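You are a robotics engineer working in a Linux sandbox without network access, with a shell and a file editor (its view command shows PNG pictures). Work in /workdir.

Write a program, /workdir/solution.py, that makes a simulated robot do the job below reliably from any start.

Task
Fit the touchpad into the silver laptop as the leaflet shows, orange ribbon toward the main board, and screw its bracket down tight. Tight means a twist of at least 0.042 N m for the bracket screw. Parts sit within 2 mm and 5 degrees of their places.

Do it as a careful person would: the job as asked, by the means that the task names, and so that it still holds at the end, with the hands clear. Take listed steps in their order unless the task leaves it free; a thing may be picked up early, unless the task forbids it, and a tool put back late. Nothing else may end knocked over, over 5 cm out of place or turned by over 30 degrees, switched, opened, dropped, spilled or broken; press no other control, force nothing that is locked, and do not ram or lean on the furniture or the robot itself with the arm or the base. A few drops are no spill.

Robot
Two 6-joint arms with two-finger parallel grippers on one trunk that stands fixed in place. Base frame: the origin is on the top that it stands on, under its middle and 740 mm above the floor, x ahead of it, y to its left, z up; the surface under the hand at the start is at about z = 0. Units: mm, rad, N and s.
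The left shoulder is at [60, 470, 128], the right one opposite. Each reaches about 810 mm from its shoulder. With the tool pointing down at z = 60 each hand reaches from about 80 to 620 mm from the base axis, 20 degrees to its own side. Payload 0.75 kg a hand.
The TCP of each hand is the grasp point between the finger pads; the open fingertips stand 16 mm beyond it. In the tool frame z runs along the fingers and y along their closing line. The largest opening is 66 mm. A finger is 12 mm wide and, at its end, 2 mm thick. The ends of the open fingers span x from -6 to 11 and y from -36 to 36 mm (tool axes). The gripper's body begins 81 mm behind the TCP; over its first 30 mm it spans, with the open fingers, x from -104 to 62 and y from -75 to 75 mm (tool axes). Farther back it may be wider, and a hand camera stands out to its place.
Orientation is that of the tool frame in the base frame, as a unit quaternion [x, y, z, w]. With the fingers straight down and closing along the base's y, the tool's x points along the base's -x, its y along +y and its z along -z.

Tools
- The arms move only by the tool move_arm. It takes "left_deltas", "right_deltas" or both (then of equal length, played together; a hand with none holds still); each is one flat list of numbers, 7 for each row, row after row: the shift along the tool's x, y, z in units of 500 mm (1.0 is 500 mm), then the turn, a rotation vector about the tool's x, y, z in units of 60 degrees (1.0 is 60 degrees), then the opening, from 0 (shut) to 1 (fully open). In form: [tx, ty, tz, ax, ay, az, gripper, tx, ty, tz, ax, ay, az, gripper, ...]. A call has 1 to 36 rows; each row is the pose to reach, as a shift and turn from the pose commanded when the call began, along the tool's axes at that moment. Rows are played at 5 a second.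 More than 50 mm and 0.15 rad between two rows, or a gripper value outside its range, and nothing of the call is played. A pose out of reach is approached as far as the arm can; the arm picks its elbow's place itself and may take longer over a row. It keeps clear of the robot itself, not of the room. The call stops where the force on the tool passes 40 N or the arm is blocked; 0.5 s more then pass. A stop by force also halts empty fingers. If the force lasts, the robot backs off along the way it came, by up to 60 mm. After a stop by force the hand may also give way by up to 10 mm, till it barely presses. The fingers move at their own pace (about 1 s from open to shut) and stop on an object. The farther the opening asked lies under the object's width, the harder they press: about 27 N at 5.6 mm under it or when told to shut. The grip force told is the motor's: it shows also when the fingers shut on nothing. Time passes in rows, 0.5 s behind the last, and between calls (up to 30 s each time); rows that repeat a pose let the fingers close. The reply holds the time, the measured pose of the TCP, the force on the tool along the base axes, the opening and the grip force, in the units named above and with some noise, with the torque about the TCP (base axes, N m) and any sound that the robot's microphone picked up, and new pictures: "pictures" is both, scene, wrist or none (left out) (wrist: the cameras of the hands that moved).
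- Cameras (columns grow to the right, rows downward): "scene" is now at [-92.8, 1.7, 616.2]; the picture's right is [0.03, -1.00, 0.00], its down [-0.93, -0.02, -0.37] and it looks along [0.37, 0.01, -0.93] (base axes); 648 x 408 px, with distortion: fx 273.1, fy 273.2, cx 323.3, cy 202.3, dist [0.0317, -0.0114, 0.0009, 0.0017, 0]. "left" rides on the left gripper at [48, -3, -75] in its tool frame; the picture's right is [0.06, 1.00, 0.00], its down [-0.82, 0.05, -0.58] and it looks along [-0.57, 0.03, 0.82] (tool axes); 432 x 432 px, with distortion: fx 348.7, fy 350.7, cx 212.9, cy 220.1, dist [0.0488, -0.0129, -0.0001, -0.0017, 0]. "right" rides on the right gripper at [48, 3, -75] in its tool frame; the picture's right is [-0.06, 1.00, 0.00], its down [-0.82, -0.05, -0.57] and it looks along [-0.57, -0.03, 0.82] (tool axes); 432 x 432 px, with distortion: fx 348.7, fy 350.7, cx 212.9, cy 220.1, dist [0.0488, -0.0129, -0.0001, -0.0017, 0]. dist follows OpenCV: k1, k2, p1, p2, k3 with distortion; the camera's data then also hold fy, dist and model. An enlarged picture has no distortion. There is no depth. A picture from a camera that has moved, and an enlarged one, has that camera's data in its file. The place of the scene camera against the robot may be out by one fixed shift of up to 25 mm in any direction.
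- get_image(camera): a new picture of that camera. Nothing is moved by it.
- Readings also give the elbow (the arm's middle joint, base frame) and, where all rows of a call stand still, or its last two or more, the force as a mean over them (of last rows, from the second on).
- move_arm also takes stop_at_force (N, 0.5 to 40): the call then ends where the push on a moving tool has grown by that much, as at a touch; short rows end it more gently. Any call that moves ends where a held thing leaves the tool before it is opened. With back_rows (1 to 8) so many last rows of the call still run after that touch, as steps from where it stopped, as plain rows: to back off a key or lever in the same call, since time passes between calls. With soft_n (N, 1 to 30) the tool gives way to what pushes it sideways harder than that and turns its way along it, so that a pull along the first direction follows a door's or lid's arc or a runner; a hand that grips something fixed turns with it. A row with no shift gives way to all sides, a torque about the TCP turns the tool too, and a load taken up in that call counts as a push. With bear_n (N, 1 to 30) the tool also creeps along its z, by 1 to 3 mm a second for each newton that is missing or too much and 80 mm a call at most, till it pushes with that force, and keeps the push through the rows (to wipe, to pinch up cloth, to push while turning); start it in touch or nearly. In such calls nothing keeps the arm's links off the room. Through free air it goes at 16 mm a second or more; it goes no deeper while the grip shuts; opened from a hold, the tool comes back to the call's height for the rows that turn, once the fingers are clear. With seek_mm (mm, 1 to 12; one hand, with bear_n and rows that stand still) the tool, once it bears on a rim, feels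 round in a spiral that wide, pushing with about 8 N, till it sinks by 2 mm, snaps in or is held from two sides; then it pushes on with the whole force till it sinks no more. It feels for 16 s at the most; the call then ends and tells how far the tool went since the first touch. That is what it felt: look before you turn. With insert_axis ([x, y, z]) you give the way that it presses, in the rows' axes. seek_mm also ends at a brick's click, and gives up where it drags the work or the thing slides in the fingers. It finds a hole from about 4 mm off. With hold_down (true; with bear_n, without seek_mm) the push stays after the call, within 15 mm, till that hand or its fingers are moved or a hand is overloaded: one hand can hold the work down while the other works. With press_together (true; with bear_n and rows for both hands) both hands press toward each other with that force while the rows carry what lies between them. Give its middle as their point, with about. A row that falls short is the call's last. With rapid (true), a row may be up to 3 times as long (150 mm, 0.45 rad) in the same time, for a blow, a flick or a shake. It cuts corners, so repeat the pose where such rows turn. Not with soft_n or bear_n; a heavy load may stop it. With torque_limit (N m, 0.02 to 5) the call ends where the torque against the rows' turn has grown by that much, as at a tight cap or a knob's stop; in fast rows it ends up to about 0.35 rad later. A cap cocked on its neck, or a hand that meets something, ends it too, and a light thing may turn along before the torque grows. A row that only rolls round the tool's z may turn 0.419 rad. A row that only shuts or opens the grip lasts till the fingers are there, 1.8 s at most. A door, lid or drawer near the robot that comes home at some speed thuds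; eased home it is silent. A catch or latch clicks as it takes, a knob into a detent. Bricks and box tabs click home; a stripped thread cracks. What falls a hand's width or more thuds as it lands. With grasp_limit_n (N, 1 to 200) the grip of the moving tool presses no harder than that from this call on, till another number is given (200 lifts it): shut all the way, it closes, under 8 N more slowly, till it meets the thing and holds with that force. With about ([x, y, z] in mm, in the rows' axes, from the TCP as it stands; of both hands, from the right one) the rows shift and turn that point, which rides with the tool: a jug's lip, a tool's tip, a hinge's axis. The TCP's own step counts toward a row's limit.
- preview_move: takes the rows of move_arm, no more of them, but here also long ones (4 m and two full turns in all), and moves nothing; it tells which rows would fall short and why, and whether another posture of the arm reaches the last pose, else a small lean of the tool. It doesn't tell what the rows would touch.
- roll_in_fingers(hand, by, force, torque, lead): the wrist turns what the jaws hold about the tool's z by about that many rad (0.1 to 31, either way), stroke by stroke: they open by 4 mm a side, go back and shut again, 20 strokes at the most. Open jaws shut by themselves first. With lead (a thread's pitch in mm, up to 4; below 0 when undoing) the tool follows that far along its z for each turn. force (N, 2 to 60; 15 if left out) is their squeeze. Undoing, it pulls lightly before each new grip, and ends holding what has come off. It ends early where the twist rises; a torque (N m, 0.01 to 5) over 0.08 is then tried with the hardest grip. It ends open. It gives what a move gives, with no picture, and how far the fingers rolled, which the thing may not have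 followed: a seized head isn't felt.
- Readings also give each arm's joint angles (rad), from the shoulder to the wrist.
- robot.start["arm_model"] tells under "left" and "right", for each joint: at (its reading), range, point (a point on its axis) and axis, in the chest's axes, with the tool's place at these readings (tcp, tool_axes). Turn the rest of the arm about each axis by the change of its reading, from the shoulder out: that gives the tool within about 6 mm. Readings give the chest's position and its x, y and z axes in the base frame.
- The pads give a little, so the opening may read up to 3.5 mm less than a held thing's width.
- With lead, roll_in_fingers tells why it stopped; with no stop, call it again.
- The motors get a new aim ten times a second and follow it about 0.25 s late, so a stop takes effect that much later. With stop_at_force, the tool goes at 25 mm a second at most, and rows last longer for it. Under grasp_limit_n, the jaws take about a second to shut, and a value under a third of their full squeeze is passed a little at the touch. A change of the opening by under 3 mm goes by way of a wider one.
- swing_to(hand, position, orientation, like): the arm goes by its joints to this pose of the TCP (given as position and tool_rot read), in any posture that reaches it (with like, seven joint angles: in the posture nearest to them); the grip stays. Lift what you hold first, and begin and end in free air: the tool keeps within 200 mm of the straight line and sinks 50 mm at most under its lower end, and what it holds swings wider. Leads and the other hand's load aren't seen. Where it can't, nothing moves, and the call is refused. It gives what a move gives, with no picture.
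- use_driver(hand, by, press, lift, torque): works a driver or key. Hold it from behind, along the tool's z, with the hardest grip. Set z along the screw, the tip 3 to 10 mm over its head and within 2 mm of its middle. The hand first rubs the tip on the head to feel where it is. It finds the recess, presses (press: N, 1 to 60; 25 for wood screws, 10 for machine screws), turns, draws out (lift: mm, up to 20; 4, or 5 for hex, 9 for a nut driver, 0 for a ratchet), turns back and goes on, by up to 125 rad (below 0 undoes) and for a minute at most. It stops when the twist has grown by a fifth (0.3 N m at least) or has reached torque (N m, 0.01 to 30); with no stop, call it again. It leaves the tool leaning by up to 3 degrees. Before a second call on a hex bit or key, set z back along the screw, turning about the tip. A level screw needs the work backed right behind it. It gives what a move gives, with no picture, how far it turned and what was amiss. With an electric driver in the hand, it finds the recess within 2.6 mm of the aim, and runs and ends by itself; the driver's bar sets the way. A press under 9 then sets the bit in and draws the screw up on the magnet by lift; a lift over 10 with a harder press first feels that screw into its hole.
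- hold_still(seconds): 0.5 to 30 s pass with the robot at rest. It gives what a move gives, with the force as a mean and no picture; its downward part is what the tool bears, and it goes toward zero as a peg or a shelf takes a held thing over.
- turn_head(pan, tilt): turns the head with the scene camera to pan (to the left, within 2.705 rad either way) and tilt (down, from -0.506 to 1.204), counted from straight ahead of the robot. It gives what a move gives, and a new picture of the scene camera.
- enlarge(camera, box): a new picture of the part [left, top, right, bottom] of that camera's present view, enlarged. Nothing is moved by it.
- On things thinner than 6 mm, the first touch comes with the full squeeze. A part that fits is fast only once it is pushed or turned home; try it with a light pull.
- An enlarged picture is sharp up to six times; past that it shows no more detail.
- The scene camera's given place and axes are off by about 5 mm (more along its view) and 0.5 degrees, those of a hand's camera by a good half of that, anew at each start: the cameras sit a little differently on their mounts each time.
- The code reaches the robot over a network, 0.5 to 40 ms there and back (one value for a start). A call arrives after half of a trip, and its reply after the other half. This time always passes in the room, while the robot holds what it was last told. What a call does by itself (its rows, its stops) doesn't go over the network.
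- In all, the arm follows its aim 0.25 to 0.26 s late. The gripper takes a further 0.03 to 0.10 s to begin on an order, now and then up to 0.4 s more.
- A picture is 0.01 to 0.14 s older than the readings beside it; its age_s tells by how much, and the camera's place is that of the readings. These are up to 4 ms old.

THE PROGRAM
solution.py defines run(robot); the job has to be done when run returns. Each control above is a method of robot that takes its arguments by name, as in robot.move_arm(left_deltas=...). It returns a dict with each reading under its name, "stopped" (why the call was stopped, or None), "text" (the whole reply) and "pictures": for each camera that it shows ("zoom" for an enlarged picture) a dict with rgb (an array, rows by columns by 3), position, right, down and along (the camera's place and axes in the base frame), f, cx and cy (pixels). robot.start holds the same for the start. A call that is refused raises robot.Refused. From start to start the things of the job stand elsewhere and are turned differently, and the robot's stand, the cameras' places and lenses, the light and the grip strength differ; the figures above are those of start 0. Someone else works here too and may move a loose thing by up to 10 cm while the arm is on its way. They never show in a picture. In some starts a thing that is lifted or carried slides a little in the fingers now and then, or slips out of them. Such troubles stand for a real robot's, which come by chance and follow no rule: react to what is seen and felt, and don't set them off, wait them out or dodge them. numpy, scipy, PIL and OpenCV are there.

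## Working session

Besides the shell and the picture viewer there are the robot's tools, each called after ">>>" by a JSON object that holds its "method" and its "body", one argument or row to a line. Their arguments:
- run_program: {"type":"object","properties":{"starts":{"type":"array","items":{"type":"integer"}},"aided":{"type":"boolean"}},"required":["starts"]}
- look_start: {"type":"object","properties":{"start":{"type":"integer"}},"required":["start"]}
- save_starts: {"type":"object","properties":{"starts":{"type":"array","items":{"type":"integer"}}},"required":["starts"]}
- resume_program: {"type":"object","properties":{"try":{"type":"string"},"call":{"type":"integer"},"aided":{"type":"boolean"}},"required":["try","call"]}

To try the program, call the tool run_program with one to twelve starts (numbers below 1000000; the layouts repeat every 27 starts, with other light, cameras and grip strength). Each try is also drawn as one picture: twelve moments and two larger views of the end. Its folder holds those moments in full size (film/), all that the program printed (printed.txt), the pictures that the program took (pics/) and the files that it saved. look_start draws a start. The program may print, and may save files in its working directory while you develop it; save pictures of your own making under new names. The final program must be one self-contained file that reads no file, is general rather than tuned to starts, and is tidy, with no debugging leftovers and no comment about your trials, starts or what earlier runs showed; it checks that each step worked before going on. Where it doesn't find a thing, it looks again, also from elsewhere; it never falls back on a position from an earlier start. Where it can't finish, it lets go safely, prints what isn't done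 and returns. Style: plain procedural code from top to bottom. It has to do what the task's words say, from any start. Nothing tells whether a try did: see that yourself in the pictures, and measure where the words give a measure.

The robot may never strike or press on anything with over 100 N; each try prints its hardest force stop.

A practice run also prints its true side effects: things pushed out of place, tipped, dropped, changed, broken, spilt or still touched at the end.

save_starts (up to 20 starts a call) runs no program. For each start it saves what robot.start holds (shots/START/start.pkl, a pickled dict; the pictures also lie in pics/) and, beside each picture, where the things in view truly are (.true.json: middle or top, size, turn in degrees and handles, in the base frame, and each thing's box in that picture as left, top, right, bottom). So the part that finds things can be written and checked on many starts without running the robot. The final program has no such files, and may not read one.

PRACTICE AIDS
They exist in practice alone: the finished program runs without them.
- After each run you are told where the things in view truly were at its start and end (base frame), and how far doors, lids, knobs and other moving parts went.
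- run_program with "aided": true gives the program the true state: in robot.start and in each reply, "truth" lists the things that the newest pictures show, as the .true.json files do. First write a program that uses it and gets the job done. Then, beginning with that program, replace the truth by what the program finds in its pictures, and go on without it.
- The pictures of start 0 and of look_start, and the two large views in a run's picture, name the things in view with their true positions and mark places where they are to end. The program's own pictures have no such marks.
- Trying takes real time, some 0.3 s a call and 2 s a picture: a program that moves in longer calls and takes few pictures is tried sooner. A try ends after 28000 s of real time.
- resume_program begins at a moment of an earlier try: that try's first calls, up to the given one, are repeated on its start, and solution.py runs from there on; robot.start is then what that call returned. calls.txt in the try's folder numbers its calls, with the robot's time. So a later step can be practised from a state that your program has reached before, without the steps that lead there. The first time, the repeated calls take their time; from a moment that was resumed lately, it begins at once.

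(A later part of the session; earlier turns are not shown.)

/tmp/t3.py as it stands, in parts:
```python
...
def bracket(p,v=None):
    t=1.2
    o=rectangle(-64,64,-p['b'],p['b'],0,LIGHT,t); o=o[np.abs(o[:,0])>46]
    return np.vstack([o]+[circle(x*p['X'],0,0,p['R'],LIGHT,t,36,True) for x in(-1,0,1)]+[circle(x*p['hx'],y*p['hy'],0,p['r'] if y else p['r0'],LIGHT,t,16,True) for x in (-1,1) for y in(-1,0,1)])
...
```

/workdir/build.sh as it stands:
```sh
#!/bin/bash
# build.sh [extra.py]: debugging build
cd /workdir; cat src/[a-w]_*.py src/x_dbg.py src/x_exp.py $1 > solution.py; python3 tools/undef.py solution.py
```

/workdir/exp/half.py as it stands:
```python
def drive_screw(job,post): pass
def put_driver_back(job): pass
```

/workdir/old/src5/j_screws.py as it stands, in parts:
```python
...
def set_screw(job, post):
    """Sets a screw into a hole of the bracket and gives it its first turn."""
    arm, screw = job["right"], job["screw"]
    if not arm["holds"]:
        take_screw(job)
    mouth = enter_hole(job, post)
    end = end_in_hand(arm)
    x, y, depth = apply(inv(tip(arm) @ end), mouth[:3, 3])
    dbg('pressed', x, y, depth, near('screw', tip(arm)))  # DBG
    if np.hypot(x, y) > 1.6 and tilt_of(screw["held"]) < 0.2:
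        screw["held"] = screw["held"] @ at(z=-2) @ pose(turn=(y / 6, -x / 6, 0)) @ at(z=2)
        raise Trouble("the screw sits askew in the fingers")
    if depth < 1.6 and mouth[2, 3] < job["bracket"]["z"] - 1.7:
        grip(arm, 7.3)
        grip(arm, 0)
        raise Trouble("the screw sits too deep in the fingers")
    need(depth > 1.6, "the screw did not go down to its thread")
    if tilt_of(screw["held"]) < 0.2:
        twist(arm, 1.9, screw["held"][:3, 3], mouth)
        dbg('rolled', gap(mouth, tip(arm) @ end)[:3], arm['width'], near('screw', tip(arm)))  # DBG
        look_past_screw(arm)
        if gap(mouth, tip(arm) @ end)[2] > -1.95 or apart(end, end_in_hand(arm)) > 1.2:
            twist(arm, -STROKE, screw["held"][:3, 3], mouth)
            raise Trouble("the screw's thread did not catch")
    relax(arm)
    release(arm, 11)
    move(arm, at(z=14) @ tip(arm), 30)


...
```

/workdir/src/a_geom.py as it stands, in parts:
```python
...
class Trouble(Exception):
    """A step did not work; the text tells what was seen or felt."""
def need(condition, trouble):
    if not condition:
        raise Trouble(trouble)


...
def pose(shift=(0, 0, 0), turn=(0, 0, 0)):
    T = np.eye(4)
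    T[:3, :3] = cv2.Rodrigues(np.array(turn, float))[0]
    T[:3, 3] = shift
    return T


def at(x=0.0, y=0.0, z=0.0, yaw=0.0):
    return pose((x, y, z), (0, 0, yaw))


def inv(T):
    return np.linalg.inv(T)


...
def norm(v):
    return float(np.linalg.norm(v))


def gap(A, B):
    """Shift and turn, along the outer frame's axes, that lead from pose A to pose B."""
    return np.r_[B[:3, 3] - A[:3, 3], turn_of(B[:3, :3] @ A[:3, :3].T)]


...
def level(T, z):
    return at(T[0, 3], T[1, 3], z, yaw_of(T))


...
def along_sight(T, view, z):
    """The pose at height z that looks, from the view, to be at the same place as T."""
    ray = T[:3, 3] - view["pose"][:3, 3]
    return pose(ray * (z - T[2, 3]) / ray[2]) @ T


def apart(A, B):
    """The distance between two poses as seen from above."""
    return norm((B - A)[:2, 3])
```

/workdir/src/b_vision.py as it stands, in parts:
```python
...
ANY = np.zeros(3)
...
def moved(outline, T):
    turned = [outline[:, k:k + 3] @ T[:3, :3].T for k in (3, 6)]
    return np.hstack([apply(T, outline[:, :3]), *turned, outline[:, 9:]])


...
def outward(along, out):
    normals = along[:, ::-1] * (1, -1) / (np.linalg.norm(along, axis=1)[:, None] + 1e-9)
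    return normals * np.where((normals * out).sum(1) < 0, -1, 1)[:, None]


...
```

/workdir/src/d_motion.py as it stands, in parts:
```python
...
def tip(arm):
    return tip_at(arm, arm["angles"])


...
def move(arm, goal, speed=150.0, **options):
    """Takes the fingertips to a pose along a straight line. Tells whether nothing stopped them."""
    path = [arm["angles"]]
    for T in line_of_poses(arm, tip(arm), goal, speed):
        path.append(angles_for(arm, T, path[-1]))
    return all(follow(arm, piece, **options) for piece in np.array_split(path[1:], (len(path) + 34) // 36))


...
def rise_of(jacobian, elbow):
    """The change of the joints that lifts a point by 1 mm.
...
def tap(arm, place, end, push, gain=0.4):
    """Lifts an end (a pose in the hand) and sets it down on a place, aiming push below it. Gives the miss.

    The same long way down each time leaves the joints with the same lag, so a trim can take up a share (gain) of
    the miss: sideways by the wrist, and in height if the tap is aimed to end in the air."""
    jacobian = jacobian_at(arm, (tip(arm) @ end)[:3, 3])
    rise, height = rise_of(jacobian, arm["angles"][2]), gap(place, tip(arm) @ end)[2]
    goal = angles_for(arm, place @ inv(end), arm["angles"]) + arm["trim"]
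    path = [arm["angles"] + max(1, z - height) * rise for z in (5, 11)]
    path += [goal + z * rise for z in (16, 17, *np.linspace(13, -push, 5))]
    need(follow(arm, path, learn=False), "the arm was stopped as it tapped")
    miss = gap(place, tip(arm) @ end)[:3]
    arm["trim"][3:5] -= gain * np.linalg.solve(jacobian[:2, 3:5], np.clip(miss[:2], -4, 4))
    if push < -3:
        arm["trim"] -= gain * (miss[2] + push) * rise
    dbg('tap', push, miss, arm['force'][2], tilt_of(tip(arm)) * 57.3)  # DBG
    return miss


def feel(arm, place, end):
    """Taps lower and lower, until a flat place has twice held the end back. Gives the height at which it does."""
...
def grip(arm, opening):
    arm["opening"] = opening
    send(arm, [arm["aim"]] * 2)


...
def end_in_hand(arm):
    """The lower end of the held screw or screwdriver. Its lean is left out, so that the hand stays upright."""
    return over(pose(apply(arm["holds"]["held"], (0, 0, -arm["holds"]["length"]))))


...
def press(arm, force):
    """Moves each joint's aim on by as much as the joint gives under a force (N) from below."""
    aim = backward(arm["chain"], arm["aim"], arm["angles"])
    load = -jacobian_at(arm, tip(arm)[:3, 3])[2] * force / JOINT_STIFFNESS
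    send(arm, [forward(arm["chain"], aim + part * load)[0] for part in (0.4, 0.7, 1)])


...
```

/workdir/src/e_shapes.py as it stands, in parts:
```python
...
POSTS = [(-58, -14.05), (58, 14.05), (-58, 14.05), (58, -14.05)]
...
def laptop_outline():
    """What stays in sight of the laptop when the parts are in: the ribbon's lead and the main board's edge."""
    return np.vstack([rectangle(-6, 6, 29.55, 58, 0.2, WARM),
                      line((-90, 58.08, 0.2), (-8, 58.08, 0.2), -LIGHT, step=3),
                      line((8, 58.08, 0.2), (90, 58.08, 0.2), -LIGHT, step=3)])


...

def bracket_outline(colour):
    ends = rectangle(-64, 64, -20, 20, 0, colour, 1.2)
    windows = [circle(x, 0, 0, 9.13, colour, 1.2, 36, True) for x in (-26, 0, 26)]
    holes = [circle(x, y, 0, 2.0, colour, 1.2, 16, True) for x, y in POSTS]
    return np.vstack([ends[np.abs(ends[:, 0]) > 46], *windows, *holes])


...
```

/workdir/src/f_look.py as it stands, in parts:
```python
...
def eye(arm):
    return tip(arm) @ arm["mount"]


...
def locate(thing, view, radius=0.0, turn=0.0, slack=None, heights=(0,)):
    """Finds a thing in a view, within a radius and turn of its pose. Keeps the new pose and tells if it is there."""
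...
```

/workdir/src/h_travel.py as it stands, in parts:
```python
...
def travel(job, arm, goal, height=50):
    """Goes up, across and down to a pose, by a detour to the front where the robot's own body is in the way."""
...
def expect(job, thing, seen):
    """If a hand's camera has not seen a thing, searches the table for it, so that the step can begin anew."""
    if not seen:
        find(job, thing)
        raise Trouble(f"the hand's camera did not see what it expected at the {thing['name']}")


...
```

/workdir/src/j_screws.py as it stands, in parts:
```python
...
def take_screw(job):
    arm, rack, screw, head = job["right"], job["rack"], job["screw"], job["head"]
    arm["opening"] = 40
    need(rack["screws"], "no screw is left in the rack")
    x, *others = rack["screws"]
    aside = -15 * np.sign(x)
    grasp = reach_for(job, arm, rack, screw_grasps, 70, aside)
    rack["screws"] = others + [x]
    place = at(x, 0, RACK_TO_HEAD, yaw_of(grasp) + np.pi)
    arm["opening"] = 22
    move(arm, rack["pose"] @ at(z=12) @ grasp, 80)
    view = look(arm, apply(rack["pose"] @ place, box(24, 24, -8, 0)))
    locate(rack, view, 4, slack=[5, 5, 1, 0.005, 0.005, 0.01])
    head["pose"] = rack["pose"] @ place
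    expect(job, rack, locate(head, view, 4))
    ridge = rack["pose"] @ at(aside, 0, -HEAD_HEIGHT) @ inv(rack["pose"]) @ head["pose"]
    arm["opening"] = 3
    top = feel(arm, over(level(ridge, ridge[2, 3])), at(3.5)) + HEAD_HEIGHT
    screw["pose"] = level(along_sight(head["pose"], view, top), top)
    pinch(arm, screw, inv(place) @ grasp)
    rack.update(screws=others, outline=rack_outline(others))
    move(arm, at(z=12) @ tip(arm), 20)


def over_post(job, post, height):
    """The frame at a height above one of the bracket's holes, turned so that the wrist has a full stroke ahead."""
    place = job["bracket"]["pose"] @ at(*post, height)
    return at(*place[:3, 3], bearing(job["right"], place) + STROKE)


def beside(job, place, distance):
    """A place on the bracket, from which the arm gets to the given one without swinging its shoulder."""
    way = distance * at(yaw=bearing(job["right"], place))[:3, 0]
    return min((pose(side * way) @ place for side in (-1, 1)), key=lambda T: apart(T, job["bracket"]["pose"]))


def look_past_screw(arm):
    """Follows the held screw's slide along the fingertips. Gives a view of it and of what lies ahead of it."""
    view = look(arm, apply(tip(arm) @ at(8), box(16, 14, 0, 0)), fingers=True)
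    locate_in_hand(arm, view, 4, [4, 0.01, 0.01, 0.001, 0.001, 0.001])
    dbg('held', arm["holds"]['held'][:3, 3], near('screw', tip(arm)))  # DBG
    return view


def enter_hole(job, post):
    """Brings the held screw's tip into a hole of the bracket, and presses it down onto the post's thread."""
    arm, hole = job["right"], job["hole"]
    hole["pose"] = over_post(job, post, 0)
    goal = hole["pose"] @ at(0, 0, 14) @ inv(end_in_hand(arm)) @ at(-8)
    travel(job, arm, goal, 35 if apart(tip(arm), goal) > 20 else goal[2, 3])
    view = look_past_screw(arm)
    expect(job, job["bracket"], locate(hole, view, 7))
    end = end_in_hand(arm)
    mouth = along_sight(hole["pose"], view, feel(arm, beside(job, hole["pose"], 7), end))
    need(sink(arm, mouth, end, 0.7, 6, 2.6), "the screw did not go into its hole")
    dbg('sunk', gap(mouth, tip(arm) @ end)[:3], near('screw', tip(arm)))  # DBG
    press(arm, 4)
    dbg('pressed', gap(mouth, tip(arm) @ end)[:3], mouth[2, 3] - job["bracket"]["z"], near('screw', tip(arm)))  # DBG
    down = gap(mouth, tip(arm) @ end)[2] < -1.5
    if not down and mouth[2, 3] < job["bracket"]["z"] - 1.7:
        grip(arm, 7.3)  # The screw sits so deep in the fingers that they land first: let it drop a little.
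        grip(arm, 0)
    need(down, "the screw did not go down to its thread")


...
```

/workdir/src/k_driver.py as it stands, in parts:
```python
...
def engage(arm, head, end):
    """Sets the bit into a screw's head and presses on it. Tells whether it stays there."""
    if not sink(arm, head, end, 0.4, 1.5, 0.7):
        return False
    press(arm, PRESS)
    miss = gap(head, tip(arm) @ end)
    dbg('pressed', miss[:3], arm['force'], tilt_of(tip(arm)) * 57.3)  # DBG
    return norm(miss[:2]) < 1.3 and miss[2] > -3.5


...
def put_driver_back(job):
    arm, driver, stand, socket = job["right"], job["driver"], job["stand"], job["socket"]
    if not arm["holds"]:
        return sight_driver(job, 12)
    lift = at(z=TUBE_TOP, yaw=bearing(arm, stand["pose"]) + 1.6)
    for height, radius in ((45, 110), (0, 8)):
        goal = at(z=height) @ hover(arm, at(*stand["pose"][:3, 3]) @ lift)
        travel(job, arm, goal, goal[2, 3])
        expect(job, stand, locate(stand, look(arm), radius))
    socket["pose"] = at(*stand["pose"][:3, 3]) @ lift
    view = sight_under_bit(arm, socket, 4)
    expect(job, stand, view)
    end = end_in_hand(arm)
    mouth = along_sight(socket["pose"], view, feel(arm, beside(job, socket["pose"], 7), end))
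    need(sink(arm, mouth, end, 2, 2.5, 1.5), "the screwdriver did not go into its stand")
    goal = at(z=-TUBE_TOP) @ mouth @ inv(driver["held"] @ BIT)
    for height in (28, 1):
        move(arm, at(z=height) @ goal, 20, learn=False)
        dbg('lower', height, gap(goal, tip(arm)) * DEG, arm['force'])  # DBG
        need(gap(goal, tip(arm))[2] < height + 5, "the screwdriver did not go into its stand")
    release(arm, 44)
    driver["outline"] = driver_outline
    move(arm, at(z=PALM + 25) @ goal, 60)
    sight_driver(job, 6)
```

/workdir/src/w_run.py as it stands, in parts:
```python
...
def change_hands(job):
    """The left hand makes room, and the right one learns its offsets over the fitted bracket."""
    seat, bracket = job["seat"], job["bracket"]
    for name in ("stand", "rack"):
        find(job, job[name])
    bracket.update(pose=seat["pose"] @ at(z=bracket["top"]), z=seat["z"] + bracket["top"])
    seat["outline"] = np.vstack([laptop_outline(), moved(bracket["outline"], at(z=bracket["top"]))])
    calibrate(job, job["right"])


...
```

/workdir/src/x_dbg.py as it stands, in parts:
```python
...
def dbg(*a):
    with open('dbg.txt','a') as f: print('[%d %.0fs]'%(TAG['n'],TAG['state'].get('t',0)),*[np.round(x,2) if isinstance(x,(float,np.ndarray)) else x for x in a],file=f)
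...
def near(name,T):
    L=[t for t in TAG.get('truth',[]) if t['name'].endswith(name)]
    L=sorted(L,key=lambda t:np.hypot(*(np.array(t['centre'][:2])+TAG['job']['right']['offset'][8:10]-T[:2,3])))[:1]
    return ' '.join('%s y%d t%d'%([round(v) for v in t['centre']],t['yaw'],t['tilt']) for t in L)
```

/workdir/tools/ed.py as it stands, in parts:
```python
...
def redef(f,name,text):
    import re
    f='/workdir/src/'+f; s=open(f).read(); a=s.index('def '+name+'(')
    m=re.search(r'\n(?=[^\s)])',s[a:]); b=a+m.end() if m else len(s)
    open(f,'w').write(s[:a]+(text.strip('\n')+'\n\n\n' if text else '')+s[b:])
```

View /tmp/a.png

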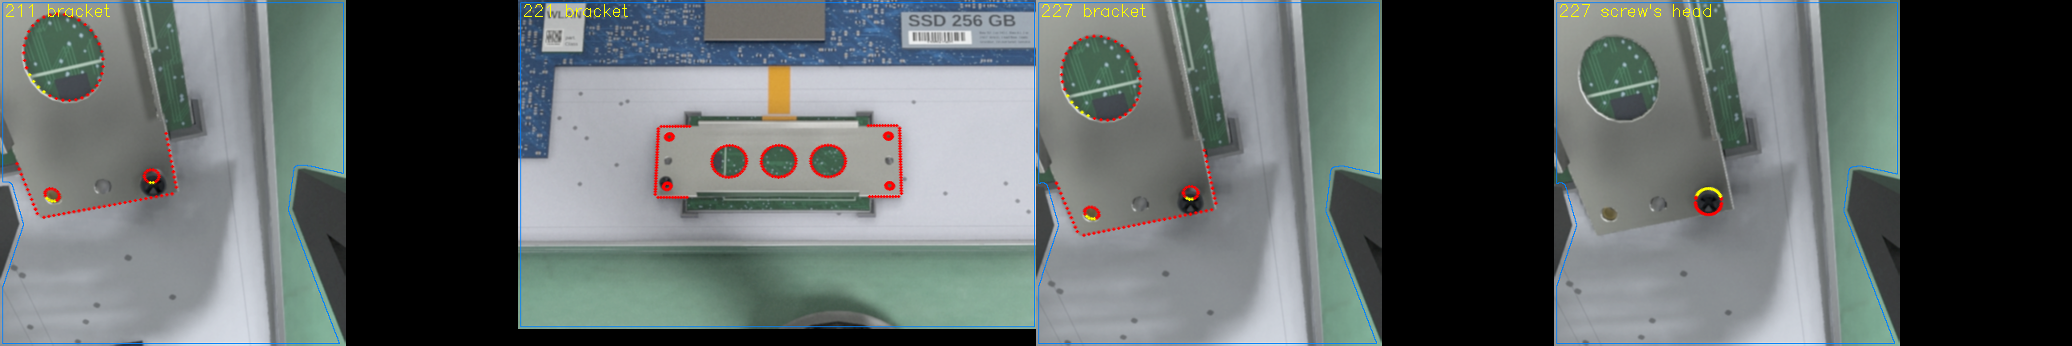

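```bash
cd /workdir; python3 - <<'E'
from tools.ed import *
redef('d_motion.py','rise_of','''
def ways_up(jacobian, elbow):
    """The changes of the joints that raise a point by 1 mm: one to lift it off, and one to be undone as it lands.

    A nearly straight arm lifts off by its shoulder alone, so that it drags nothing. It would hardly turn the
    shoulder for a straight way down, so it is made to, and the other joints make up for it."""
    rise = inv(jacobian)[:, 2]
    if elbow > 1.1:
        return rise, rise
    idle = np.r_[0, 1, np.linalg.solve(jacobian[:3, 2:5], -jacobian[:3, 1]), 0]
    return np.eye(6)[1] / jacobian[2, 1], rise - (0.0035 + rise[1]) * idle
''')
sub('d_motion.py','''    rise, height = rise_of(jacobian, arm["angles"][2]), gap(place, tip(arm) @ end)[2]
''','''    lift, rise = ways_up(jacobian, arm["angles"][2])
''','''    path = [arm["angles"] + max(1, z - height) * rise for z in (5, 11)]
''','''    path = [arm["angles"] + max(1, z - gap(place, tip(arm) @ end)[2]) * lift for z in (5, 9, 11)]
''')
redef('d_motion.py','sink','''
def spiral(width):
    """Shifts that stay at the middle at first, and then wind outward."""
    radii = np.sqrt([0, 0, *np.arange(0, width ** 2, 0.1 * width)])
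    return [radius * at(yaw=2.4 * k)[:3, 0] for k, radius in enumerate(radii)]


def sink(arm, mouth, end, least, play, shifts):
    """Taps at shifts from a hole's mouth until the end sinks by least, within play of it. Tells whether it did."""
    for shift in shifts:
        trim = arm["trim"].copy()
        miss = tap(arm, pose(shift) @ mouth, end, least + 1.2) + shift
        if norm(miss[:2]) < play and miss[2] < -least:
            arm["trim"] = trim
            return True
    return False
''')
sub('k_driver.py','0.4, 1.5, 0.7)','0.4, 1.5, spiral(0.7))','2, 2.5, 1.5)','2, 2.5, spiral(1.5))')
redef('j_screws.py','enter_hole','''
def sight_hole(job):
    """Holds the screw just short of the hole, and locates that. Gives the view."""
    arm, hole = job["right"], job["hole"]
    goal = hole["pose"] @ at(0, 0, 14) @ inv(end_in_hand(arm)) @ at(-8)
    travel(job, arm, goal, 35 if apart(tip(arm), goal) > 20 else goal[2, 3])
    view = look_past_screw(arm)
    expect(job, job["bracket"], locate(hole, view, 7))
    return view


def enter_hole(job, post):
    """Brings the held screw's tip into a hole of the bracket. Gives the hole's mouth.

    A tap that misses may shift the laptop, so the hole is located anew after every few."""
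    arm, hole = job["right"], job["hole"]
    hole["pose"] = over_post(job, post, 0)
    top = None
    for shifts in np.array_split(spiral(2.6), 14):
        view = sight_hole(job)
        top = top or feel(arm, beside(job, hole["pose"], 7), end_in_hand(arm))
        mouth = along_sight(hole["pose"], view, top)
        if sink(arm, mouth, end_in_hand(arm), 0.7, 5, shifts):
            return mouth
        tap(arm, mouth, end_in_hand(arm), -14, 0)
    raise Trouble("the screw did not go into its hole")
''')
sub('j_screws.py','''    enter_hole(job, post)
    look_past_screw(arm)
''','''    mouth = enter_hole(job, post)
    dbg('sunk', gap(mouth, tip(arm) @ end_in_hand(arm))[:3], near('screw', tip(arm)))  # DBG
    press(arm, 4)
    dbg('pressed', gap(mouth, tip(arm) @ end_in_hand(arm))[:3], mouth[2, 3] - job["bracket"]["z"], near('screw', tip(arm)))  # DBG
    down = gap(mouth, tip(arm) @ end_in_hand(arm))[2] < -1.5
    if not down and mouth[2, 3] < job["bracket"]["z"] - 1.7:
        grip(arm, 7.3)  # The screw sits so deep in the fingers that they land first: let it drop a little.
        grip(arm, 0)
    need(down, "the screw did not go down to its thread")
    look_past_screw(arm)
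''','''    screw["pose"] = level(along_sight(head["pose"], view, top), top)
''','''    tap(arm, tip(arm), at(), -12, 0)
    screw["pose"] = level(along_sight(head["pose"], view, top), top)
''')
E
grep -A1 -h "STEP check screw" runs/06[12]*/dbg.txt | grep "locate bracket" | awk '{print $6}' | sort -n | head -30 | tr '\n' ' '; cat src/b_vision.py | sed -n 95,215p
```

```text
0.59 0.66 0.68 0.69 0.69 0.69 0.7 0.71 0.72 0.72 0.73 0.73 0.73 0.74 0.75 0.75 0.75 0.75 0.76 0.76 0.76 0.77 0.77 0.78 0.79 0.79 0.79 0.8 0.81 0.81     return normals * np.where((normals * out).sum(1) < 0, -1, 1)[:, None]


def lay_out(view, outline, T):
    """Where an outline at pose T shows: points, pixels, outward normals, doubt (pixels) and what is in sight.

    Where the wall under an edge faces the camera, the edge may show anywhere on that wall."""
    points = outline[:, :3].copy()
    pixels = project(view, apply(T, points))[0]
    along = project(view, apply(T, points + 0.05 * outline[:, 3:6]))[0] - pixels
    out = project(view, apply(T, points + 0.05 * outline[:, 6:9]))[0] - pixels
    normals = outward(along, out)
    foot = project(view, apply(T, points - np.outer(outline[:, 12], (0, 0, 1))))[0]
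    doubt = np.maximum(((foot - pixels) * normals).sum(1), 0) / 2
    points[:, 2] -= (doubt > 0) * outline[:, 12] / 2
    pixels = project(view, apply(T, points))[0]
    return points, pixels, normals, doubt, is_clear(view, pixels)


def find_edges(view, pixels, normals, colours, reach, least=0.03):
    """Looks along each normal for the step in colour; gives its distance in pixels, nan where there is none."""
    steps = np.arange(-np.ceil(reach) - 1.5, np.ceil(reach) + 1.6, 0.5)
    spots = pixels[:, None] + normals[:, None] * steps[:, None]
    side = normals[:, None, ::-1] * (1, -1)
    rgb = sum(sample(view["rgb"], spots + k * side) for k in (-1, 0, 1)) / 3
    fall = (rgb[:, :-4] - rgb[:, 4:]) / 2
    fall = np.where(colours.any(1)[:, None], (fall * colours[:, None]).sum(2), np.sqrt((fall ** 2).mean(2)))
    steps = steps[2:-2]
    contrast = fall / (rgb.mean(2)[:, 2:-2] + 20) * is_clear(view, spots[:, 2:-2])
    peak = (fall[:, 1:-1] >= fall[:, :-2]) & (fall[:, 1:-1] > fall[:, 2:]) & (contrast[:, 1:-1] > least)
    merit = peak * np.sqrt(np.abs(contrast[:, 1:-1])) * np.exp(-0.7 * (steps[1:-1] / reach) ** 2)
    rows, best = np.arange(len(pixels)), merit.argmax(1) + 1
    a, b, c = fall[rows, best - 1], fall[rows, best], fall[rows, best + 1]
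    found = steps[best] + 0.25 * (a - c) / np.minimum(a - 2 * b + c, -1e-6)
    return np.where(merit.max(1) > 0, found, np.nan)


def fit(sights, T, slack, reach=3.0, prior=None):
    """Moves a thing from pose T onto its edges in the sights (view, outline), looking up to reach (mm) away.

    slack tells how far the pose may lie from the prior, along and about its own axes (mm, rad). Gives the
    pose, the share of the points in sight that met an edge, and the pose's information matrix."""
    prior = T if prior is None else prior
    stiffness = np.diag(1 / np.square(slack))
    share, information = 0.0, stiffness
    for shrink in (1, 0.7, 0.4, 0.2, 0.1, 0):
        matches, in_sight = [], 0
        for view, outline in sights:
            points, pixels, normals, doubt, seen = lay_out(view, outline, T)
            if seen.sum() < 3:
                continue
            scale = view["f"] / np.median(project(view, apply(T, points[seen]))[1])
            span = max(2.5, 0.15 * scale, reach * shrink * scale)
            seen &= doubt < span
            if not seen.any():
                continue
            in_sight += seen.sum()
            offset = find_edges(view, pixels[seen], normals[seen], outline[seen, 9:12], span)
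            use = np.flatnonzero(seen)[np.isfinite(offset)]
            target = (pixels[use] * normals[use]).sum(1) + offset[np.isfinite(offset)]
            noise = np.hypot(max(0.35, 0.04 * scale, reach * shrink * scale / 4), doubt[use])
            matches.append((view, points[use], normals[use], target, noise))
        if sum(len(match[1]) for match in matches) < 8:
            return T, 0.0, stiffness
        for _ in range(4):
            slopes, misses = [], []
            for view, points, normals, target, noise in matches:
                M = inv(view["pose"]) @ T
                local = apply(M, points)
                flat = local[:, :2] / local[:, 2:]
                pull = np.c_[normals, -(normals * flat).sum(1)] * view["f"] / local[:, 2:] @ M[:3, :3]
                slopes.append(np.c_[pull, np.cross(points, pull)] / noise[:, None])
                misses.append((target - ((flat * view["f"] + (view["cx"], view["cy"])) * normals).sum(1)) / noise)
            slopes, misses = np.vstack(slopes), np.concatenate(misses)
            weighted = slopes.T / (1 + (misses / 2.5) ** 2) ** 2
            information = weighted @ slopes / 4 + stiffness
            home = gap(np.eye(4), inv(T) @ prior)
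            step = np.linalg.solve(information, weighted @ misses / 4 + stiffness @ home)
            T = T @ pose(step[:3], step[3:])
        share = (np.abs(misses) < 2.5).sum() / max(in_sight, 20)
    return T, float(share), information


def doubled(x, y):
    """Directions at twice their angle, so that opposite ones agree."""
    return np.stack([x * x - y * y, 2 * x * y], -1)


def search(view, outline, T, radius, yaws, cell=1.0):
    """The pose in the plane of T, within radius and at one of the yaws, where the outline matches best; its score."""
    size = int(np.hypot(*outline[:, :2].T).max() / cell * 1.15) + 3
    half = size + int(radius / cell)
    x, y = np.meshgrid(*[np.arange(-half, half + 1) * cell] * 2)
    pixels, depth = project(view, apply(T, np.dstack([x, y, 0 * x])))
    soft = cv2.GaussianBlur(view["rgb"], (0, 0), max(0.3, 0.4 * cell * view["f"] / max(depth[half, half], 50)))
    flat = cv2.GaussianBlur(np.log(sample(soft, pixels) + 20), (0, 0), 1.5)
    clear = cv2.erode(is_clear(view, pixels).astype(np.uint8), np.ones((3, 3), np.uint8))
    dy, dx = np.gradient(flat, axis=(0, 1))
    fields = []
    for colour in np.unique(outline[:, 9:12], axis=0):
        slope = np.dstack([dx @ colour, dy @ colour]) if colour.any() else doubled(dx, dy).mean(2)
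        slope *= (clear / (np.linalg.norm(slope, axis=2) + (0.04 if colour.any() else 0.04 ** 2)))[..., None]
        fields.append((colour.any(), (outline[:, 9:12] == colour).all(1), slope.astype(np.float32)))
    eye = apply(inv(T), view["pose"][:3, 3])
    best = (-np.inf, T)
    for yaw in yaws:
        rays = apply(at(yaw=yaw), [outline[:, :3] + 0.05 * way for way in (0, outline[:, 3:6], outline[:, 6:9])]) - eye
        points, along, out = (eye - rays * eye[2] / rays[..., 2:])[..., :2]
        out = outward(along - points, out - points)
        cells = np.clip((points / cell).round().astype(int) + size, 0, 2 * size)
        score = 0
        for signed, chosen, slope in fields:
            stamp = np.zeros((2 * size + 1, 2 * size + 1, 2), np.float32)
            np.add.at(stamp, (cells[chosen, 1], cells[chosen, 0]), (-out if signed else doubled(*out.T))[chosen])
            score = score + cv2.matchTemplate(slope, stamp, cv2.TM_CCORR) / len(outline)
        _, top, _, (column, row) = cv2.minMaxLoc(score)
        if top > best[0]:
            best = (top, T @ at((column + size - half) * cell, (row + size - half) * cell, 0, yaw))
    return best[1], best[0]
```

```bash
cd /workdir; python3 - <<'E'
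from tools.ed import *
redef('j_screws.py','sight_hole','')
redef('j_screws.py','enter_hole','''
def enter_hole(job, post):
    """Brings the held screw's tip into a hole of the bracket. Gives the hole's mouth.

    A tap that misses may shift the laptop, so the hole is located anew after every second one."""
    arm, hole = job["right"], job["hole"]
    hole["pose"], top = over_post(job, post, 0), None
    goal = hole["pose"] @ at(8, 0, 14) @ inv(end_in_hand(arm))
    travel(job, arm, goal, 35 if apart(tip(arm), goal) > 20 else goal[2, 3])
    for shifts in np.array_split(spiral(2.6), 14):
        view, end = look_past_screw(arm), end_in_hand(arm)
        expect(job, job["bracket"], locate(hole, view, 7))
        top = top or feel(arm, beside(job, hole["pose"], 7), end)
        mouth = along_sight(hole["pose"], view, top)
        if sink(arm, mouth, end, 0.7, 5, shifts):
            return mouth
        tap(arm, hole["pose"] @ at(8), end, -14, 0)
    raise Trouble("the screw did not go into its hole")
''')
sub('j_screws.py','    tap(arm, tip(arm), at(), -12, 0)\n','    move(arm, at(z=12) @ tip(arm), 40, learn=False)\n')
sub('e_shapes.py','def bracket_outline(colour):','def bracket_outline(colour, posts=POSTS):','16, True) for x, y in POSTS]','16, True) for x, y in posts]')
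sub('w_run.py','''z=seat["z"] + bracket["top"])
    seat["outline"] = np.vstack([laptop_outline(), moved(bracket["outline"], at(z=bracket["top"]))])
''','''z=seat["z"] + bracket["top"])
    seat["outline"] = np.vstack([laptop_outline(), moved(bracket["outline"], at(z=bracket["top"]))])
    bracket["outline"] = bracket_outline(ANY, [])
''')
E
./build.sh exp/half.py
```

```text
(no output)
```

>>> {"method": "run_program", "body": {
  "starts": [30,34,35,36,37,38,39,40,41,42],
  "aided": true
}}

```text
start 30: the program ran to its end; ended at 491 s after 436 calls; force stops 0; side effects: none; picture: runs/063_start30/film.png
truly, at the start (base frame, mm): green touchpad middle [266.0, 362.0, 14.0], turned -85.0 degrees; touchpad bracket middle [176.0, 359.0, 16.0], turned -90.0 degrees; small screwdriver middle [326.0, -292.0, 76.0], turned -93.0 degrees; screwdriver stand middle [326.0, -292.0, 23.0], turned -93.0 degrees; leaflet middle [496.0, -5.0, 133.0], turned -94.0 degrees; silver laptop middle [208.0, 30.0, 10.0], turned -90.0 degrees; duct tape middle [530.0, -390.0, 24.0], turned -90.0 degrees; screw rack middle [87.0, -260.0, 7.0], turned -62.0 degrees; parts board middle [221.0, 361.0, 6.0], turned -88.0 degrees; blue drive carton middle [250.0, -560.0, 9.0], turned -95.0 degrees; mug middle [520.0, 430.0, 48.0], turned 60.0 degrees
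truly, at the end (base frame, mm): green touchpad middle [138.0, 28.0, 11.0], turned -90.0 degrees; touchpad bracket middle [139.0, 28.0, 18.0], turned -90.0 degrees; bracket screw middle [153.0, -30.0, 17.0], turned -175.0 degrees; bracket screw middle [125.0, -30.0, 17.0], turned -161.0 degrees; small screwdriver middle [326.0, -292.0, 76.0], turned -93.0 degrees; screwdriver stand middle [326.0, -292.0, 23.0], turned -93.0 degrees; parts board middle [221.0, 360.0, 6.0], turned -88.0 degrees; mug middle [520.0, 430.0, 48.0], turned 60.0 degrees; screw rack middle [88.0, -259.0, 7.0], turned -62.0 degrees; duct tape middle [530.0, -390.0, 24.0], turned -90.0 degrees; leaflet middle [496.0, -5.0, 133.0], turned -94.0 degrees; blue drive carton middle [250.0, -560.0, 9.0], turned -95.0 degrees; silver laptop middle [208.0, 29.0, 10.0], turned -90.0 degrees; green memory carton middle [110.0, -570.0, 9.0], turned -86.0 degrees
The touchpad and its bracket are in, and the four screws are tight.

start 34: the program ran to its end; ended at 494 s after 428 calls; force stops 0; side effects: none; picture: runs/063_start34/film.png
truly, at the start (base frame, mm): green touchpad middle [253.0, 315.0, 14.0], turned -90.0 degrees; touchpad bracket middle [163.0, 320.0, 16.0], turned -95.0 degrees; leaflet middle [473.0, 48.0, 133.0], turned -89.0 degrees; small screwdriver middle [188.0, -292.0, 76.0], turned -87.0 degrees; silver laptop middle [208.0, 30.0, 10.0], turned -90.0 degrees; screwdriver stand middle [188.0, -291.0, 23.0], turned -87.0 degrees; parts board middle [208.0, 317.0, 6.0], turned -93.0 degrees; duct tape middle [530.0, -390.0, 24.0], turned -90.0 degrees; screw rack middle [14.0, -232.0, 7.0], turned -89.0 degrees; mug middle [520.0, 430.0, 48.0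], turned 60.0 degrees
truly, at the end (base frame, mm): green touchpad middle [138.0, 29.0, 11.0], turned -90.0 degrees; touchpad bracket middle [138.0, 29.0, 18.0], turned -90.0 degrees; bracket screw middle [152.0, -29.0, 17.0], turned -11.0 degrees; bracket screw middle [124.0, -29.0, 17.0], turned 131.0 degrees; small screwdriver middle [188.0, -292.0, 76.0], turned -87.0 degrees; screwdriver stand middle [188.0, -291.0, 23.0], turned -87.0 degrees; parts board middle [208.0, 317.0, 6.0], turned -93.0 degrees; mug middle [520.0, 430.0, 48.0], turned 60.0 degrees; duct tape middle [530.0, -390.0, 24.0], turned -90.0 degrees; leaflet middle [473.0, 48.0, 133.0], turned -89.0 degrees; blue drive carton middle [250.0, -560.0, 9.0], turned -95.0 degrees; screw rack middle [14.0, -231.0, 7.0], turned -89.0 degrees; silver laptop middle [207.0, 29.0, 10.0], turned -90.0 degrees; green memory carton middle [110.0, -570.0, 9.0], turned -86.0 degrees
truly, parts that move: flat brown box left front ear turns from 90 (shut) to 0 (open) degrees: -0 at the start, -0 to -0 on the way, -0 at the end; flat brown box left side turns from 90 (shut) to 0 (open) degrees: 0 at the start, 0 to 0 on the way, 0 at the end
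The touchpad and its bracket are in, and the four screws are tight.

start 35: the program ran to its end; ended at 415 s after 334 calls; force stops 0; side effects: none; picture: runs/063_start35/film.png
truly, at the start (base frame, mm): green touchpad middle [266.0, 309.0, 14.0], turned -95.0 degrees; touchpad bracket middle [177.0, 321.0, 16.0], turned -100.0 degrees; small screwdriver middle [308.0, -276.0, 76.0], turned -83.0 degrees; leaflet middle [491.0, -6.0, 133.0], turned -96.0 degrees; silver laptop middle [208.0, 30.0, 10.0], turned -90.0 degrees; screwdriver stand middle [307.0, -276.0, 23.0], turned -83.0 degrees; screw rack middle [146.0, -264.0, 7.0], turned -51.0 degrees; parts board middle [222.0, 315.0, 6.0], turned -98.0 degrees; duct tape middle [530.0, -390.0, 24.0], turned -90.0 degrees; mug middle [520.0, 430.0, 48.0], turned 60.0 degrees
truly, at the end (base frame, mm): green touchpad middle [139.0, 29.0, 11.0], turned -90.0 degrees; touchpad bracket middle [138.0, 29.0, 18.0], turned -90.0 degrees; bracket screw middle [153.0, -29.0, 17.0], turned -138.0 degrees; bracket screw middle [125.0, -29.0, 17.0], turned -130.0 degrees; small screwdriver middle [308.0, -276.0, 76.0], turned -83.0 degrees; screwdriver stand middle [307.0, -276.0, 23.0], turned -83.0 degrees; parts board middle [222.0, 315.0, 6.0], turned -98.0 degrees; screw rack middle [147.0, -263.0, 7.0], turned -51.0 degrees; mug middle [520.0, 430.0, 48.0], turned 60.0 degrees; duct tape middle [530.0, -390.0, 24.0], turned -90.0 degrees; blue drive carton middle [250.0, -560.0, 9.0], turned -95.0 degrees; silver laptop middle [208.0, 29.0, 10.0], turned -90.0 degrees; leaflet middle [491.0, -6.0, 133.0], turned -96.0 degrees; green memory carton middle [110.0, -570.0, 9.0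], turned -86.0 degrees
truly, parts that move: flat brown box left side turns from 90 (shut) to 0 (open) degrees: 0 at the start, 0 to 0 on the way, 0 at the end; flat brown box left back ear turns from 90 (shut) to 0 (open) degrees: 0 at the start, 0 to 0 on the way, 0 at the end; flat brown box left lid wing turns from 90 (shut) to 0 (open) degrees: 0 at the start, 0 to 0 on the way, 0 at the end
The touchpad and its bracket are in, and the four screws are tight.

start 36: the program ran to its end; ended at 424 s after 352 calls; force stops 0; side effects: none; picture: runs/063_start36/film.png
truly, at the start (base frame, mm): green touchpad middle [321.0, 299.0, 14.0], turned -97.0 degrees; touchpad bracket middle [232.0, 314.0, 16.0], turned -102.0 degrees; small screwdriver middle [329.0, -265.0, 76.0], turned -128.0 degrees; screwdriver stand middle [329.0, -264.0, 23.0], turned -128.0 degrees; leaflet middle [522.0, 4.0, 133.0], turned -89.0 degrees; silver laptop middle [208.0, 30.0, 10.0], turned -90.0 degrees; duct tape middle [530.0, -390.0, 24.0], turned -90.0 degrees; parts board middle [276.0, 306.0, 6.0], turned -100.0 degrees; screw rack middle [135.0, -255.0, 7.0], turned -71.0 degrees; blue drive carton middle [250.0, -560.0, 9.0], turned -95.0 degrees; mug middle [520.0, 430.0, 48.0], turned 60.0 degrees
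truly, at the end (base frame, mm): green touchpad middle [139.0, 29.0, 11.0], turned -90.0 degrees; touchpad bracket middle [139.0, 30.0, 18.0], turned -90.0 degrees; bracket screw middle [153.0, -28.0, 17.0], turned -164.0 degrees; bracket screw middle [125.0, -28.0, 17.0], turned -154.0 degrees; small screwdriver middle [329.0, -265.0, 76.0], turned -128.0 degrees; screwdriver stand middle [329.0, -264.0, 23.0], turned -128.0 degrees; parts board middle [276.0, 306.0, 6.0], turned -100.0 degrees; screw rack middle [136.0, -255.0, 7.0], turned -71.0 degrees; mug middle [520.0, 430.0, 48.0], turned 60.0 degrees; duct tape middle [530.0, -390.0, 24.0], turned -90.0 degrees; blue drive carton middle [250.0, -560.0, 9.0], turned -95.0 degrees; silver laptop middle [208.0, 30.0, 10.0], turned -90.0 degrees; leaflet middle [522.0, 4.0, 133.0], turned -89.0 degrees; green memory carton middle [110.0, -570.0, 9.0], turned -86.0 degrees
truly, parts that move: flat brown box left lid wing turns from 90 (shut) to 0 (open) degrees: 0 at the start, 0 to 0 on the way, 0 at the end
The touchpad and its bracket are in, and the four screws are tight.

start 37: the program ran to its end; ended at 409 s after 342 calls; force stops 0; side effects: none; picture: runs/063_start37/film.png
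truly, at the start (base frame, mm): green touchpad middle [184.0, 296.0, 14.0], turned -89.0 degrees; touchpad bracket middle [94.0, 298.0, 16.0], turned -94.0 degrees; leaflet middle [446.0, 51.0, 133.0], turned -91.0 degrees; small screwdriver middle [206.0, -233.0, 76.0], turned -70.0 degrees; mug middle [520.0, 430.0, 48.0], turned 60.0 degrees; silver laptop middle [208.0, 30.0, 10.0], turned -90.0 degrees; screwdriver stand middle [205.0, -233.0, 23.0], turned -70.0 degrees; parts board middle [139.0, 297.0, 6.0], turned -92.0 degrees; screw rack middle [40.0, -134.0, 7.0], turned -97.0 degrees; duct tape middle [530.0, -390.0, 24.0], turned -90.0 degrees
truly, at the end (base frame, mm): green touchpad middle [139.0, 28.0, 11.0], turned -90.0 degrees; touchpad bracket middle [139.0, 29.0, 18.0], turned -90.0 degrees; bracket screw middle [153.0, -29.0, 17.0], turned -48.0 degrees; bracket screw middle [125.0, -29.0, 17.0], turned 139.0 degrees; small screwdriver middle [206.0, -233.0, 76.0], turned -70.0 degrees; screwdriver stand middle [205.0, -233.0, 23.0], turned -70.0 degrees; parts board middle [139.0, 297.0, 6.0], turned -92.0 degrees; leaflet middle [446.0, 51.0, 133.0], turned -91.0 degrees; mug middle [520.0, 430.0, 48.0], turned 60.0 degrees; duct tape middle [530.0, -390.0, 24.0], turned -90.0 degrees; blue drive carton middle [250.0, -560.0, 9.0], turned -95.0 degrees; silver laptop middle [208.0, 29.0, 10.0], turned -90.0 degrees; screw rack middle [40.0, -133.0, 7.0], turned -97.0 degrees; green memory carton middle [110.0, -570.0, 9.0], turned -86.0 degrees
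The touchpad and its bracket are in, and the four screws are tight.

start 38: the program ran to its end; ended at 454 s after 369 calls; force stops 0; side effects: none; picture: runs/063_start38/film.png
truly, at the start (base frame, mm): green touchpad middle [280.0, 360.0, 14.0], turned -52.0 degrees; touchpad bracket middle [206.0, 308.0, 16.0], turned -57.0 degrees; small screwdriver middle [305.0, -241.0, 76.0], turned -86.0 degrees; leaflet middle [468.0, -51.0, 133.0], turned -87.0 degrees; screwdriver stand middle [304.0, -240.0, 23.0], turned -86.0 degrees; silver laptop middle [208.0, 30.0, 10.0], turned -90.0 degrees; duct tape middle [530.0, -390.0, 24.0], turned -90.0 degrees; parts board middle [243.0, 334.0, 6.0], turned -55.0 degrees; screw rack middle [22.0, -252.0, 7.0], turned -63.0 degrees; blue drive carton middle [250.0, -560.0, 9.0], turned -95.0 degrees; mug middle [520.0, 430.0, 48.0], turned 60.0 degrees
truly, at the end (base frame, mm): green touchpad middle [139.0, 29.0, 11.0], turned -90.0 degrees; touchpad bracket middle [140.0, 29.0, 18.0], turned -90.0 degrees; bracket screw middle [154.0, -29.0, 17.0], turned -179.0 degrees; bracket screw middle [126.0, -29.0, 17.0], turned -173.0 degrees; small screwdriver middle [305.0, -241.0, 76.0], turned -86.0 degrees; screwdriver stand middle [304.0, -240.0, 23.0], turned -86.0 degrees; parts board middle [243.0, 334.0, 6.0], turned -55.0 degrees; mug middle [520.0, 430.0, 48.0], turned 60.0 degrees; leaflet middle [468.0, -51.0, 133.0], turned -87.0 degrees; duct tape middle [530.0, -390.0, 24.0], turned -90.0 degrees; screw rack middle [21.0, -251.0, 7.0], turned -63.0 degrees; blue drive carton middle [250.0, -560.0, 9.0], turned -95.0 degrees; silver laptop middle [209.0, 29.0, 10.0],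 turned -90.0 degrees; green memory carton middle [110.0, -570.0, 9.0], turned -86.0 degrees
truly, parts that move: flat brown box left front ear turns from 90 (shut) to 0 (open) degrees: -0 at the start, -0 to -0 on the way, -0 at the end; flat brown box left side turns from 90 (shut) to 0 (open) degrees: 0 at the start, 0 to 0 on the way, 0 at the end; flat brown box left back ear turns from 90 (shut) to 0 (open) degrees: 0 at the start, 0 to 0 on the way, 0 at the end
The touchpad and its bracket are in, and the four screws are tight.

start 39: the program ran to its end; ended at 432 s after 365 calls; force stops 0; side effects: none; picture: runs/063_start39/film.png
truly, at the start (base frame, mm): green touchpad middle [304.0, 349.0, 14.0], turned -111.0 degrees; touchpad bracket middle [222.0, 386.0, 16.0], turned -116.0 degrees; small screwdriver middle [213.0, -288.0, 76.0], turned -100.0 degrees; leaflet middle [466.0, -65.0, 133.0], turned -88.0 degrees; silver laptop middle [208.0, 30.0, 10.0], turned -90.0 degrees; screwdriver stand middle [212.0, -287.0, 23.0], turned -100.0 degrees; screw rack middle [100.0, -294.0, 7.0], turned -113.0 degrees; parts board middle [263.0, 367.0, 6.0], turned -114.0 degrees; duct tape middle [530.0, -390.0, 24.0], turned -90.0 degrees; mug middle [520.0, 430.0, 48.0], turned 60.0 degrees
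truly, at the end (base frame, mm): green touchpad middle [139.0, 29.0, 11.0], turned -90.0 degrees; touchpad bracket middle [139.0, 29.0, 18.0], turned -90.0 degrees; bracket screw middle [153.0, -29.0, 17.0], turned 139.0 degrees; bracket screw middle [125.0, -29.0, 17.0], turned 136.0 degrees; small screwdriver middle [213.0, -288.0, 76.0], turned -100.0 degrees; screwdriver stand middle [212.0, -287.0, 23.0], turned -100.0 degrees; parts board middle [263.0, 367.0, 6.0], turned -114.0 degrees; screw rack middle [100.0, -292.0, 7.0], turned -114.0 degrees; mug middle [520.0, 430.0, 48.0], turned 60.0 degrees; leaflet middle [466.0, -65.0, 133.0], turned -88.0 degrees; duct tape middle [530.0, -390.0, 24.0], turned -90.0 degrees; blue drive carton middle [250.0, -560.0, 9.0], turned -95.0 degrees; silver laptop middle [208.0, 29.0, 10.0], turned -90.0 degrees; green memory carton middle [110.0, -570.0, 9.0], turned -86.0 degrees
truly, parts that move: flat brown box left side turns from 90 (shut) to 0 (open) degrees: 0 at the start, 0 to 0 on the way, 0 at the end; flat brown box left front ear turns from 90 (shut) to 0 (open) degrees: -0 at the start, -0 to -0 on the way, -0 at the end; flat brown box left back ear turns from 90 (shut) to 0 (open) degrees: 0 at the start, 0 to 0 on the way, 0 at the end; flat brown box left lid wing turns from 90 (shut) to 0 (open) degrees: 0 at the start, 0 to 0 on the way, 0 at the end
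The touchpad and its bracket are in, and the four screws are tight.

start 40: the program ran to its end; ended at 425 s after 351 calls; force stops 0; side effects: none; picture: runs/063_start40/film.png
truly, at the start (base frame, mm): green touchpad middle [286.0, 302.0, 14.0], turned -106.0 degrees; touchpad bracket middle [202.0, 332.0, 16.0], turned -111.0 degrees; small screwdriver middle [255.0, -228.0, 76.0], turned -93.0 degrees; leaflet middle [486.0, -61.0, 133.0], turned -93.0 degrees; screwdriver stand middle [254.0, -227.0, 23.0], turned -93.0 degrees; silver laptop middle [208.0, 30.0, 10.0], turned -90.0 degrees; duct tape middle [530.0, -390.0, 24.0], turned -90.0 degrees; screw rack middle [95.0, -284.0, 7.0], turned -84.0 degrees; parts board middle [244.0, 317.0, 6.0], turned -109.0 degrees; blue drive carton middle [250.0, -560.0, 9.0], turned -95.0 degrees; mug middle [520.0, 430.0, 48.0], turned 60.0 degrees
truly, at the end (base frame, mm): green touchpad middle [139.0, 29.0, 11.0], turned -90.0 degrees; touchpad bracket middle [139.0, 29.0, 18.0], turned -90.0 degrees; bracket screw middle [153.0, -29.0, 17.0], turned 178.0 degrees; bracket screw middle [125.0, -29.0, 17.0], turned -169.0 degrees; small screwdriver middle [255.0, -228.0, 76.0], turned -93.0 degrees; screwdriver stand middle [254.0, -227.0, 23.0], turned -93.0 degrees; parts board middle [244.0, 317.0, 6.0], turned -109.0 degrees; screw rack middle [95.0, -283.0, 7.0], turned -84.0 degrees; mug middle [520.0, 430.0, 48.0], turned 60.0 degrees; duct tape middle [530.0, -390.0, 24.0], turned -90.0 degrees; leaflet middle [486.0, -61.0, 133.0], turned -93.0 degrees; blue drive carton middle [250.0, -560.0, 9.0], turned -95.0 degrees; silver laptop middle [208.0, 29.0, 10.0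], turned -90.0 degrees; green memory carton middle [110.0, -570.0, 9.0], turned -86.0 degrees
truly, parts that move: flat brown box left front ear turns from 90 (shut) to 0 (open) degrees: -0 at the start, -0 to -0 on the way, -0 at the end; flat brown box left side turns from 90 (shut) to 0 (open) degrees: 0 at the start, 0 to 0 on the way, 0 at the end; flat brown box left back ear turns from 90 (shut) to 0 (open) degrees: 0 at the start, 0 to 0 on the way, 0 at the end; flat brown box left lid wing turns from 90 (shut) to 0 (open) degrees: 0 at the start, 0 to 0 on the way, 0 at the end
The touchpad and its bracket are in, and the four screws are tight.

start 41: the program ran to its end; ended at 438 s after 370 calls; force stops 0; side effects: none; picture: runs/063_start41/film.png
truly, at the start (base frame, mm): green touchpad middle [222.0, 318.0, 14.0], turned -84.0 degrees; touchpad bracket middle [132.0, 313.0, 16.0], turned -89.0 degrees; small screwdriver middle [266.0, -218.0, 76.0], turned -57.0 degrees; leaflet middle [481.0, -36.0, 133.0], turned -88.0 degrees; screwdriver stand middle [265.0, -218.0, 23.0], turned -57.0 degrees; silver laptop middle [208.0, 30.0, 10.0], turned -90.0 degrees; screw rack middle [154.0, -303.0, 7.0], turned -86.0 degrees; duct tape middle [530.0, -390.0, 24.0], turned -90.0 degrees; blue drive carton middle [250.0, -560.0, 9.0], turned -95.0 degrees; parts board middle [177.0, 316.0, 6.0], turned -87.0 degrees
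truly, at the end (base frame, mm): green touchpad middle [139.0, 29.0, 11.0], turned -90.0 degrees; touchpad bracket middle [139.0, 29.0, 18.0], turned -90.0 degrees; bracket screw middle [153.0, -29.0, 17.0], turned -167.0 degrees; bracket screw middle [125.0, -29.0, 17.0], turned -158.0 degrees; small screwdriver middle [266.0, -218.0, 76.0], turned -57.0 degrees; screwdriver stand middle [265.0, -218.0, 23.0], turned -57.0 degrees; parts board middle [177.0, 316.0, 6.0], turned -87.0 degrees; screw rack middle [154.0, -302.0, 7.0], turned -87.0 degrees; mug middle [520.0, 430.0, 48.0], turned 60.0 degrees; duct tape middle [530.0, -390.0, 24.0], turned -90.0 degrees; leaflet middle [481.0, -36.0, 133.0], turned -88.0 degrees; blue drive carton middle [250.0, -560.0, 9.0], turned -95.0 degrees; silver laptop middle [208.0, 29.0, 10.0], turned -90.0 degrees; green memory carton middle [110.0, -570.0, 9.0], turned -86.0 degrees
truly, parts that move: flat brown box left side turns from 90 (shut) to 0 (open) degrees: 0 at the start, 0 to 0 on the way, 0 at the end; flat brown box left back ear turns from 90 (shut) to 0 (open) degrees: 0 at the start, 0 to 0 on the way, 0 at the end; flat brown box left lid wing turns from 90 (shut) to 0 (open) degrees: 0 at the start, 0 to 0 on the way, 0 at the end
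The touchpad and its bracket are in, and the four screws are tight.

start 42: the program ran to its end; ended at 403 s after 342 calls; force stops 0; side effects: none; picture: runs/063_start42/film.png
truly, at the start (base frame, mm): green touchpad middle [286.0, 352.0, 14.0], turned -82.0 degrees; touchpad bracket middle [196.0, 344.0, 16.0], turned -87.0 degrees; small screwdriver middle [238.0, -279.0, 76.0], turned -127.0 degrees; leaflet middle [471.0, -53.0, 133.0], turned -91.0 degrees; silver laptop middle [208.0, 30.0, 10.0], turned -90.0 degrees; screwdriver stand middle [238.0, -278.0, 23.0], turned -127.0 degrees; duct tape middle [530.0, -390.0, 24.0], turned -90.0 degrees; screw rack middle [120.0, -258.0, 7.0], turned -74.0 degrees; parts board middle [241.0, 348.0, 6.0], turned -85.0 degrees; mug middle [520.0, 430.0, 48.0], turned 60.0 degrees; blue drive carton middle [250.0, -560.0, 9.0], turned -95.0 degrees
truly, at the end (base frame, mm): green touchpad middle [140.0, 35.0, 11.0], turned -91.0 degrees; touchpad bracket middle [140.0, 35.0, 18.0], turned -91.0 degrees; bracket screw middle [153.0, -23.0, 17.0], turned -170.0 degrees; bracket screw middle [125.0, -23.0, 17.0], turned 40.0 degrees; small screwdriver middle [238.0, -279.0, 76.0], turned -127.0 degrees; screwdriver stand middle [238.0, -278.0, 23.0], turned -127.0 degrees; parts board middle [241.0, 348.0, 6.0], turned -85.0 degrees; screw rack middle [120.0, -257.0, 7.0], turned -74.0 degrees; mug middle [520.0, 430.0, 48.0], turned 60.0 degrees; leaflet middle [471.0, -53.0, 133.0], turned -91.0 degrees; duct tape middle [530.0, -390.0, 24.0], turned -90.0 degrees; blue drive carton middle [250.0, -560.0, 9.0], turned -95.0 degrees; silver laptop middle [209.0, 34.0, 10.0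], turned -91.0 degrees; green memory carton middle [110.0, -570.0, 9.0], turned -86.0 degrees
truly, parts that move: flat brown box left side turns from 90 (shut) to 0 (open) degrees: 0 at the start, 0 to 0 on the way, 0 at the end; flat brown box left back ear turns from 90 (shut) to 0 (open) degrees: 0 at the start, 0 to 0 on the way, 0 at the end; flat brown box left lid wing turns from 90 (shut) to 0 (open) degrees: 0 at the start, 0 to 0 on the way, 0 at the end
The touchpad and its bracket are in, and the four screws are tight.
```

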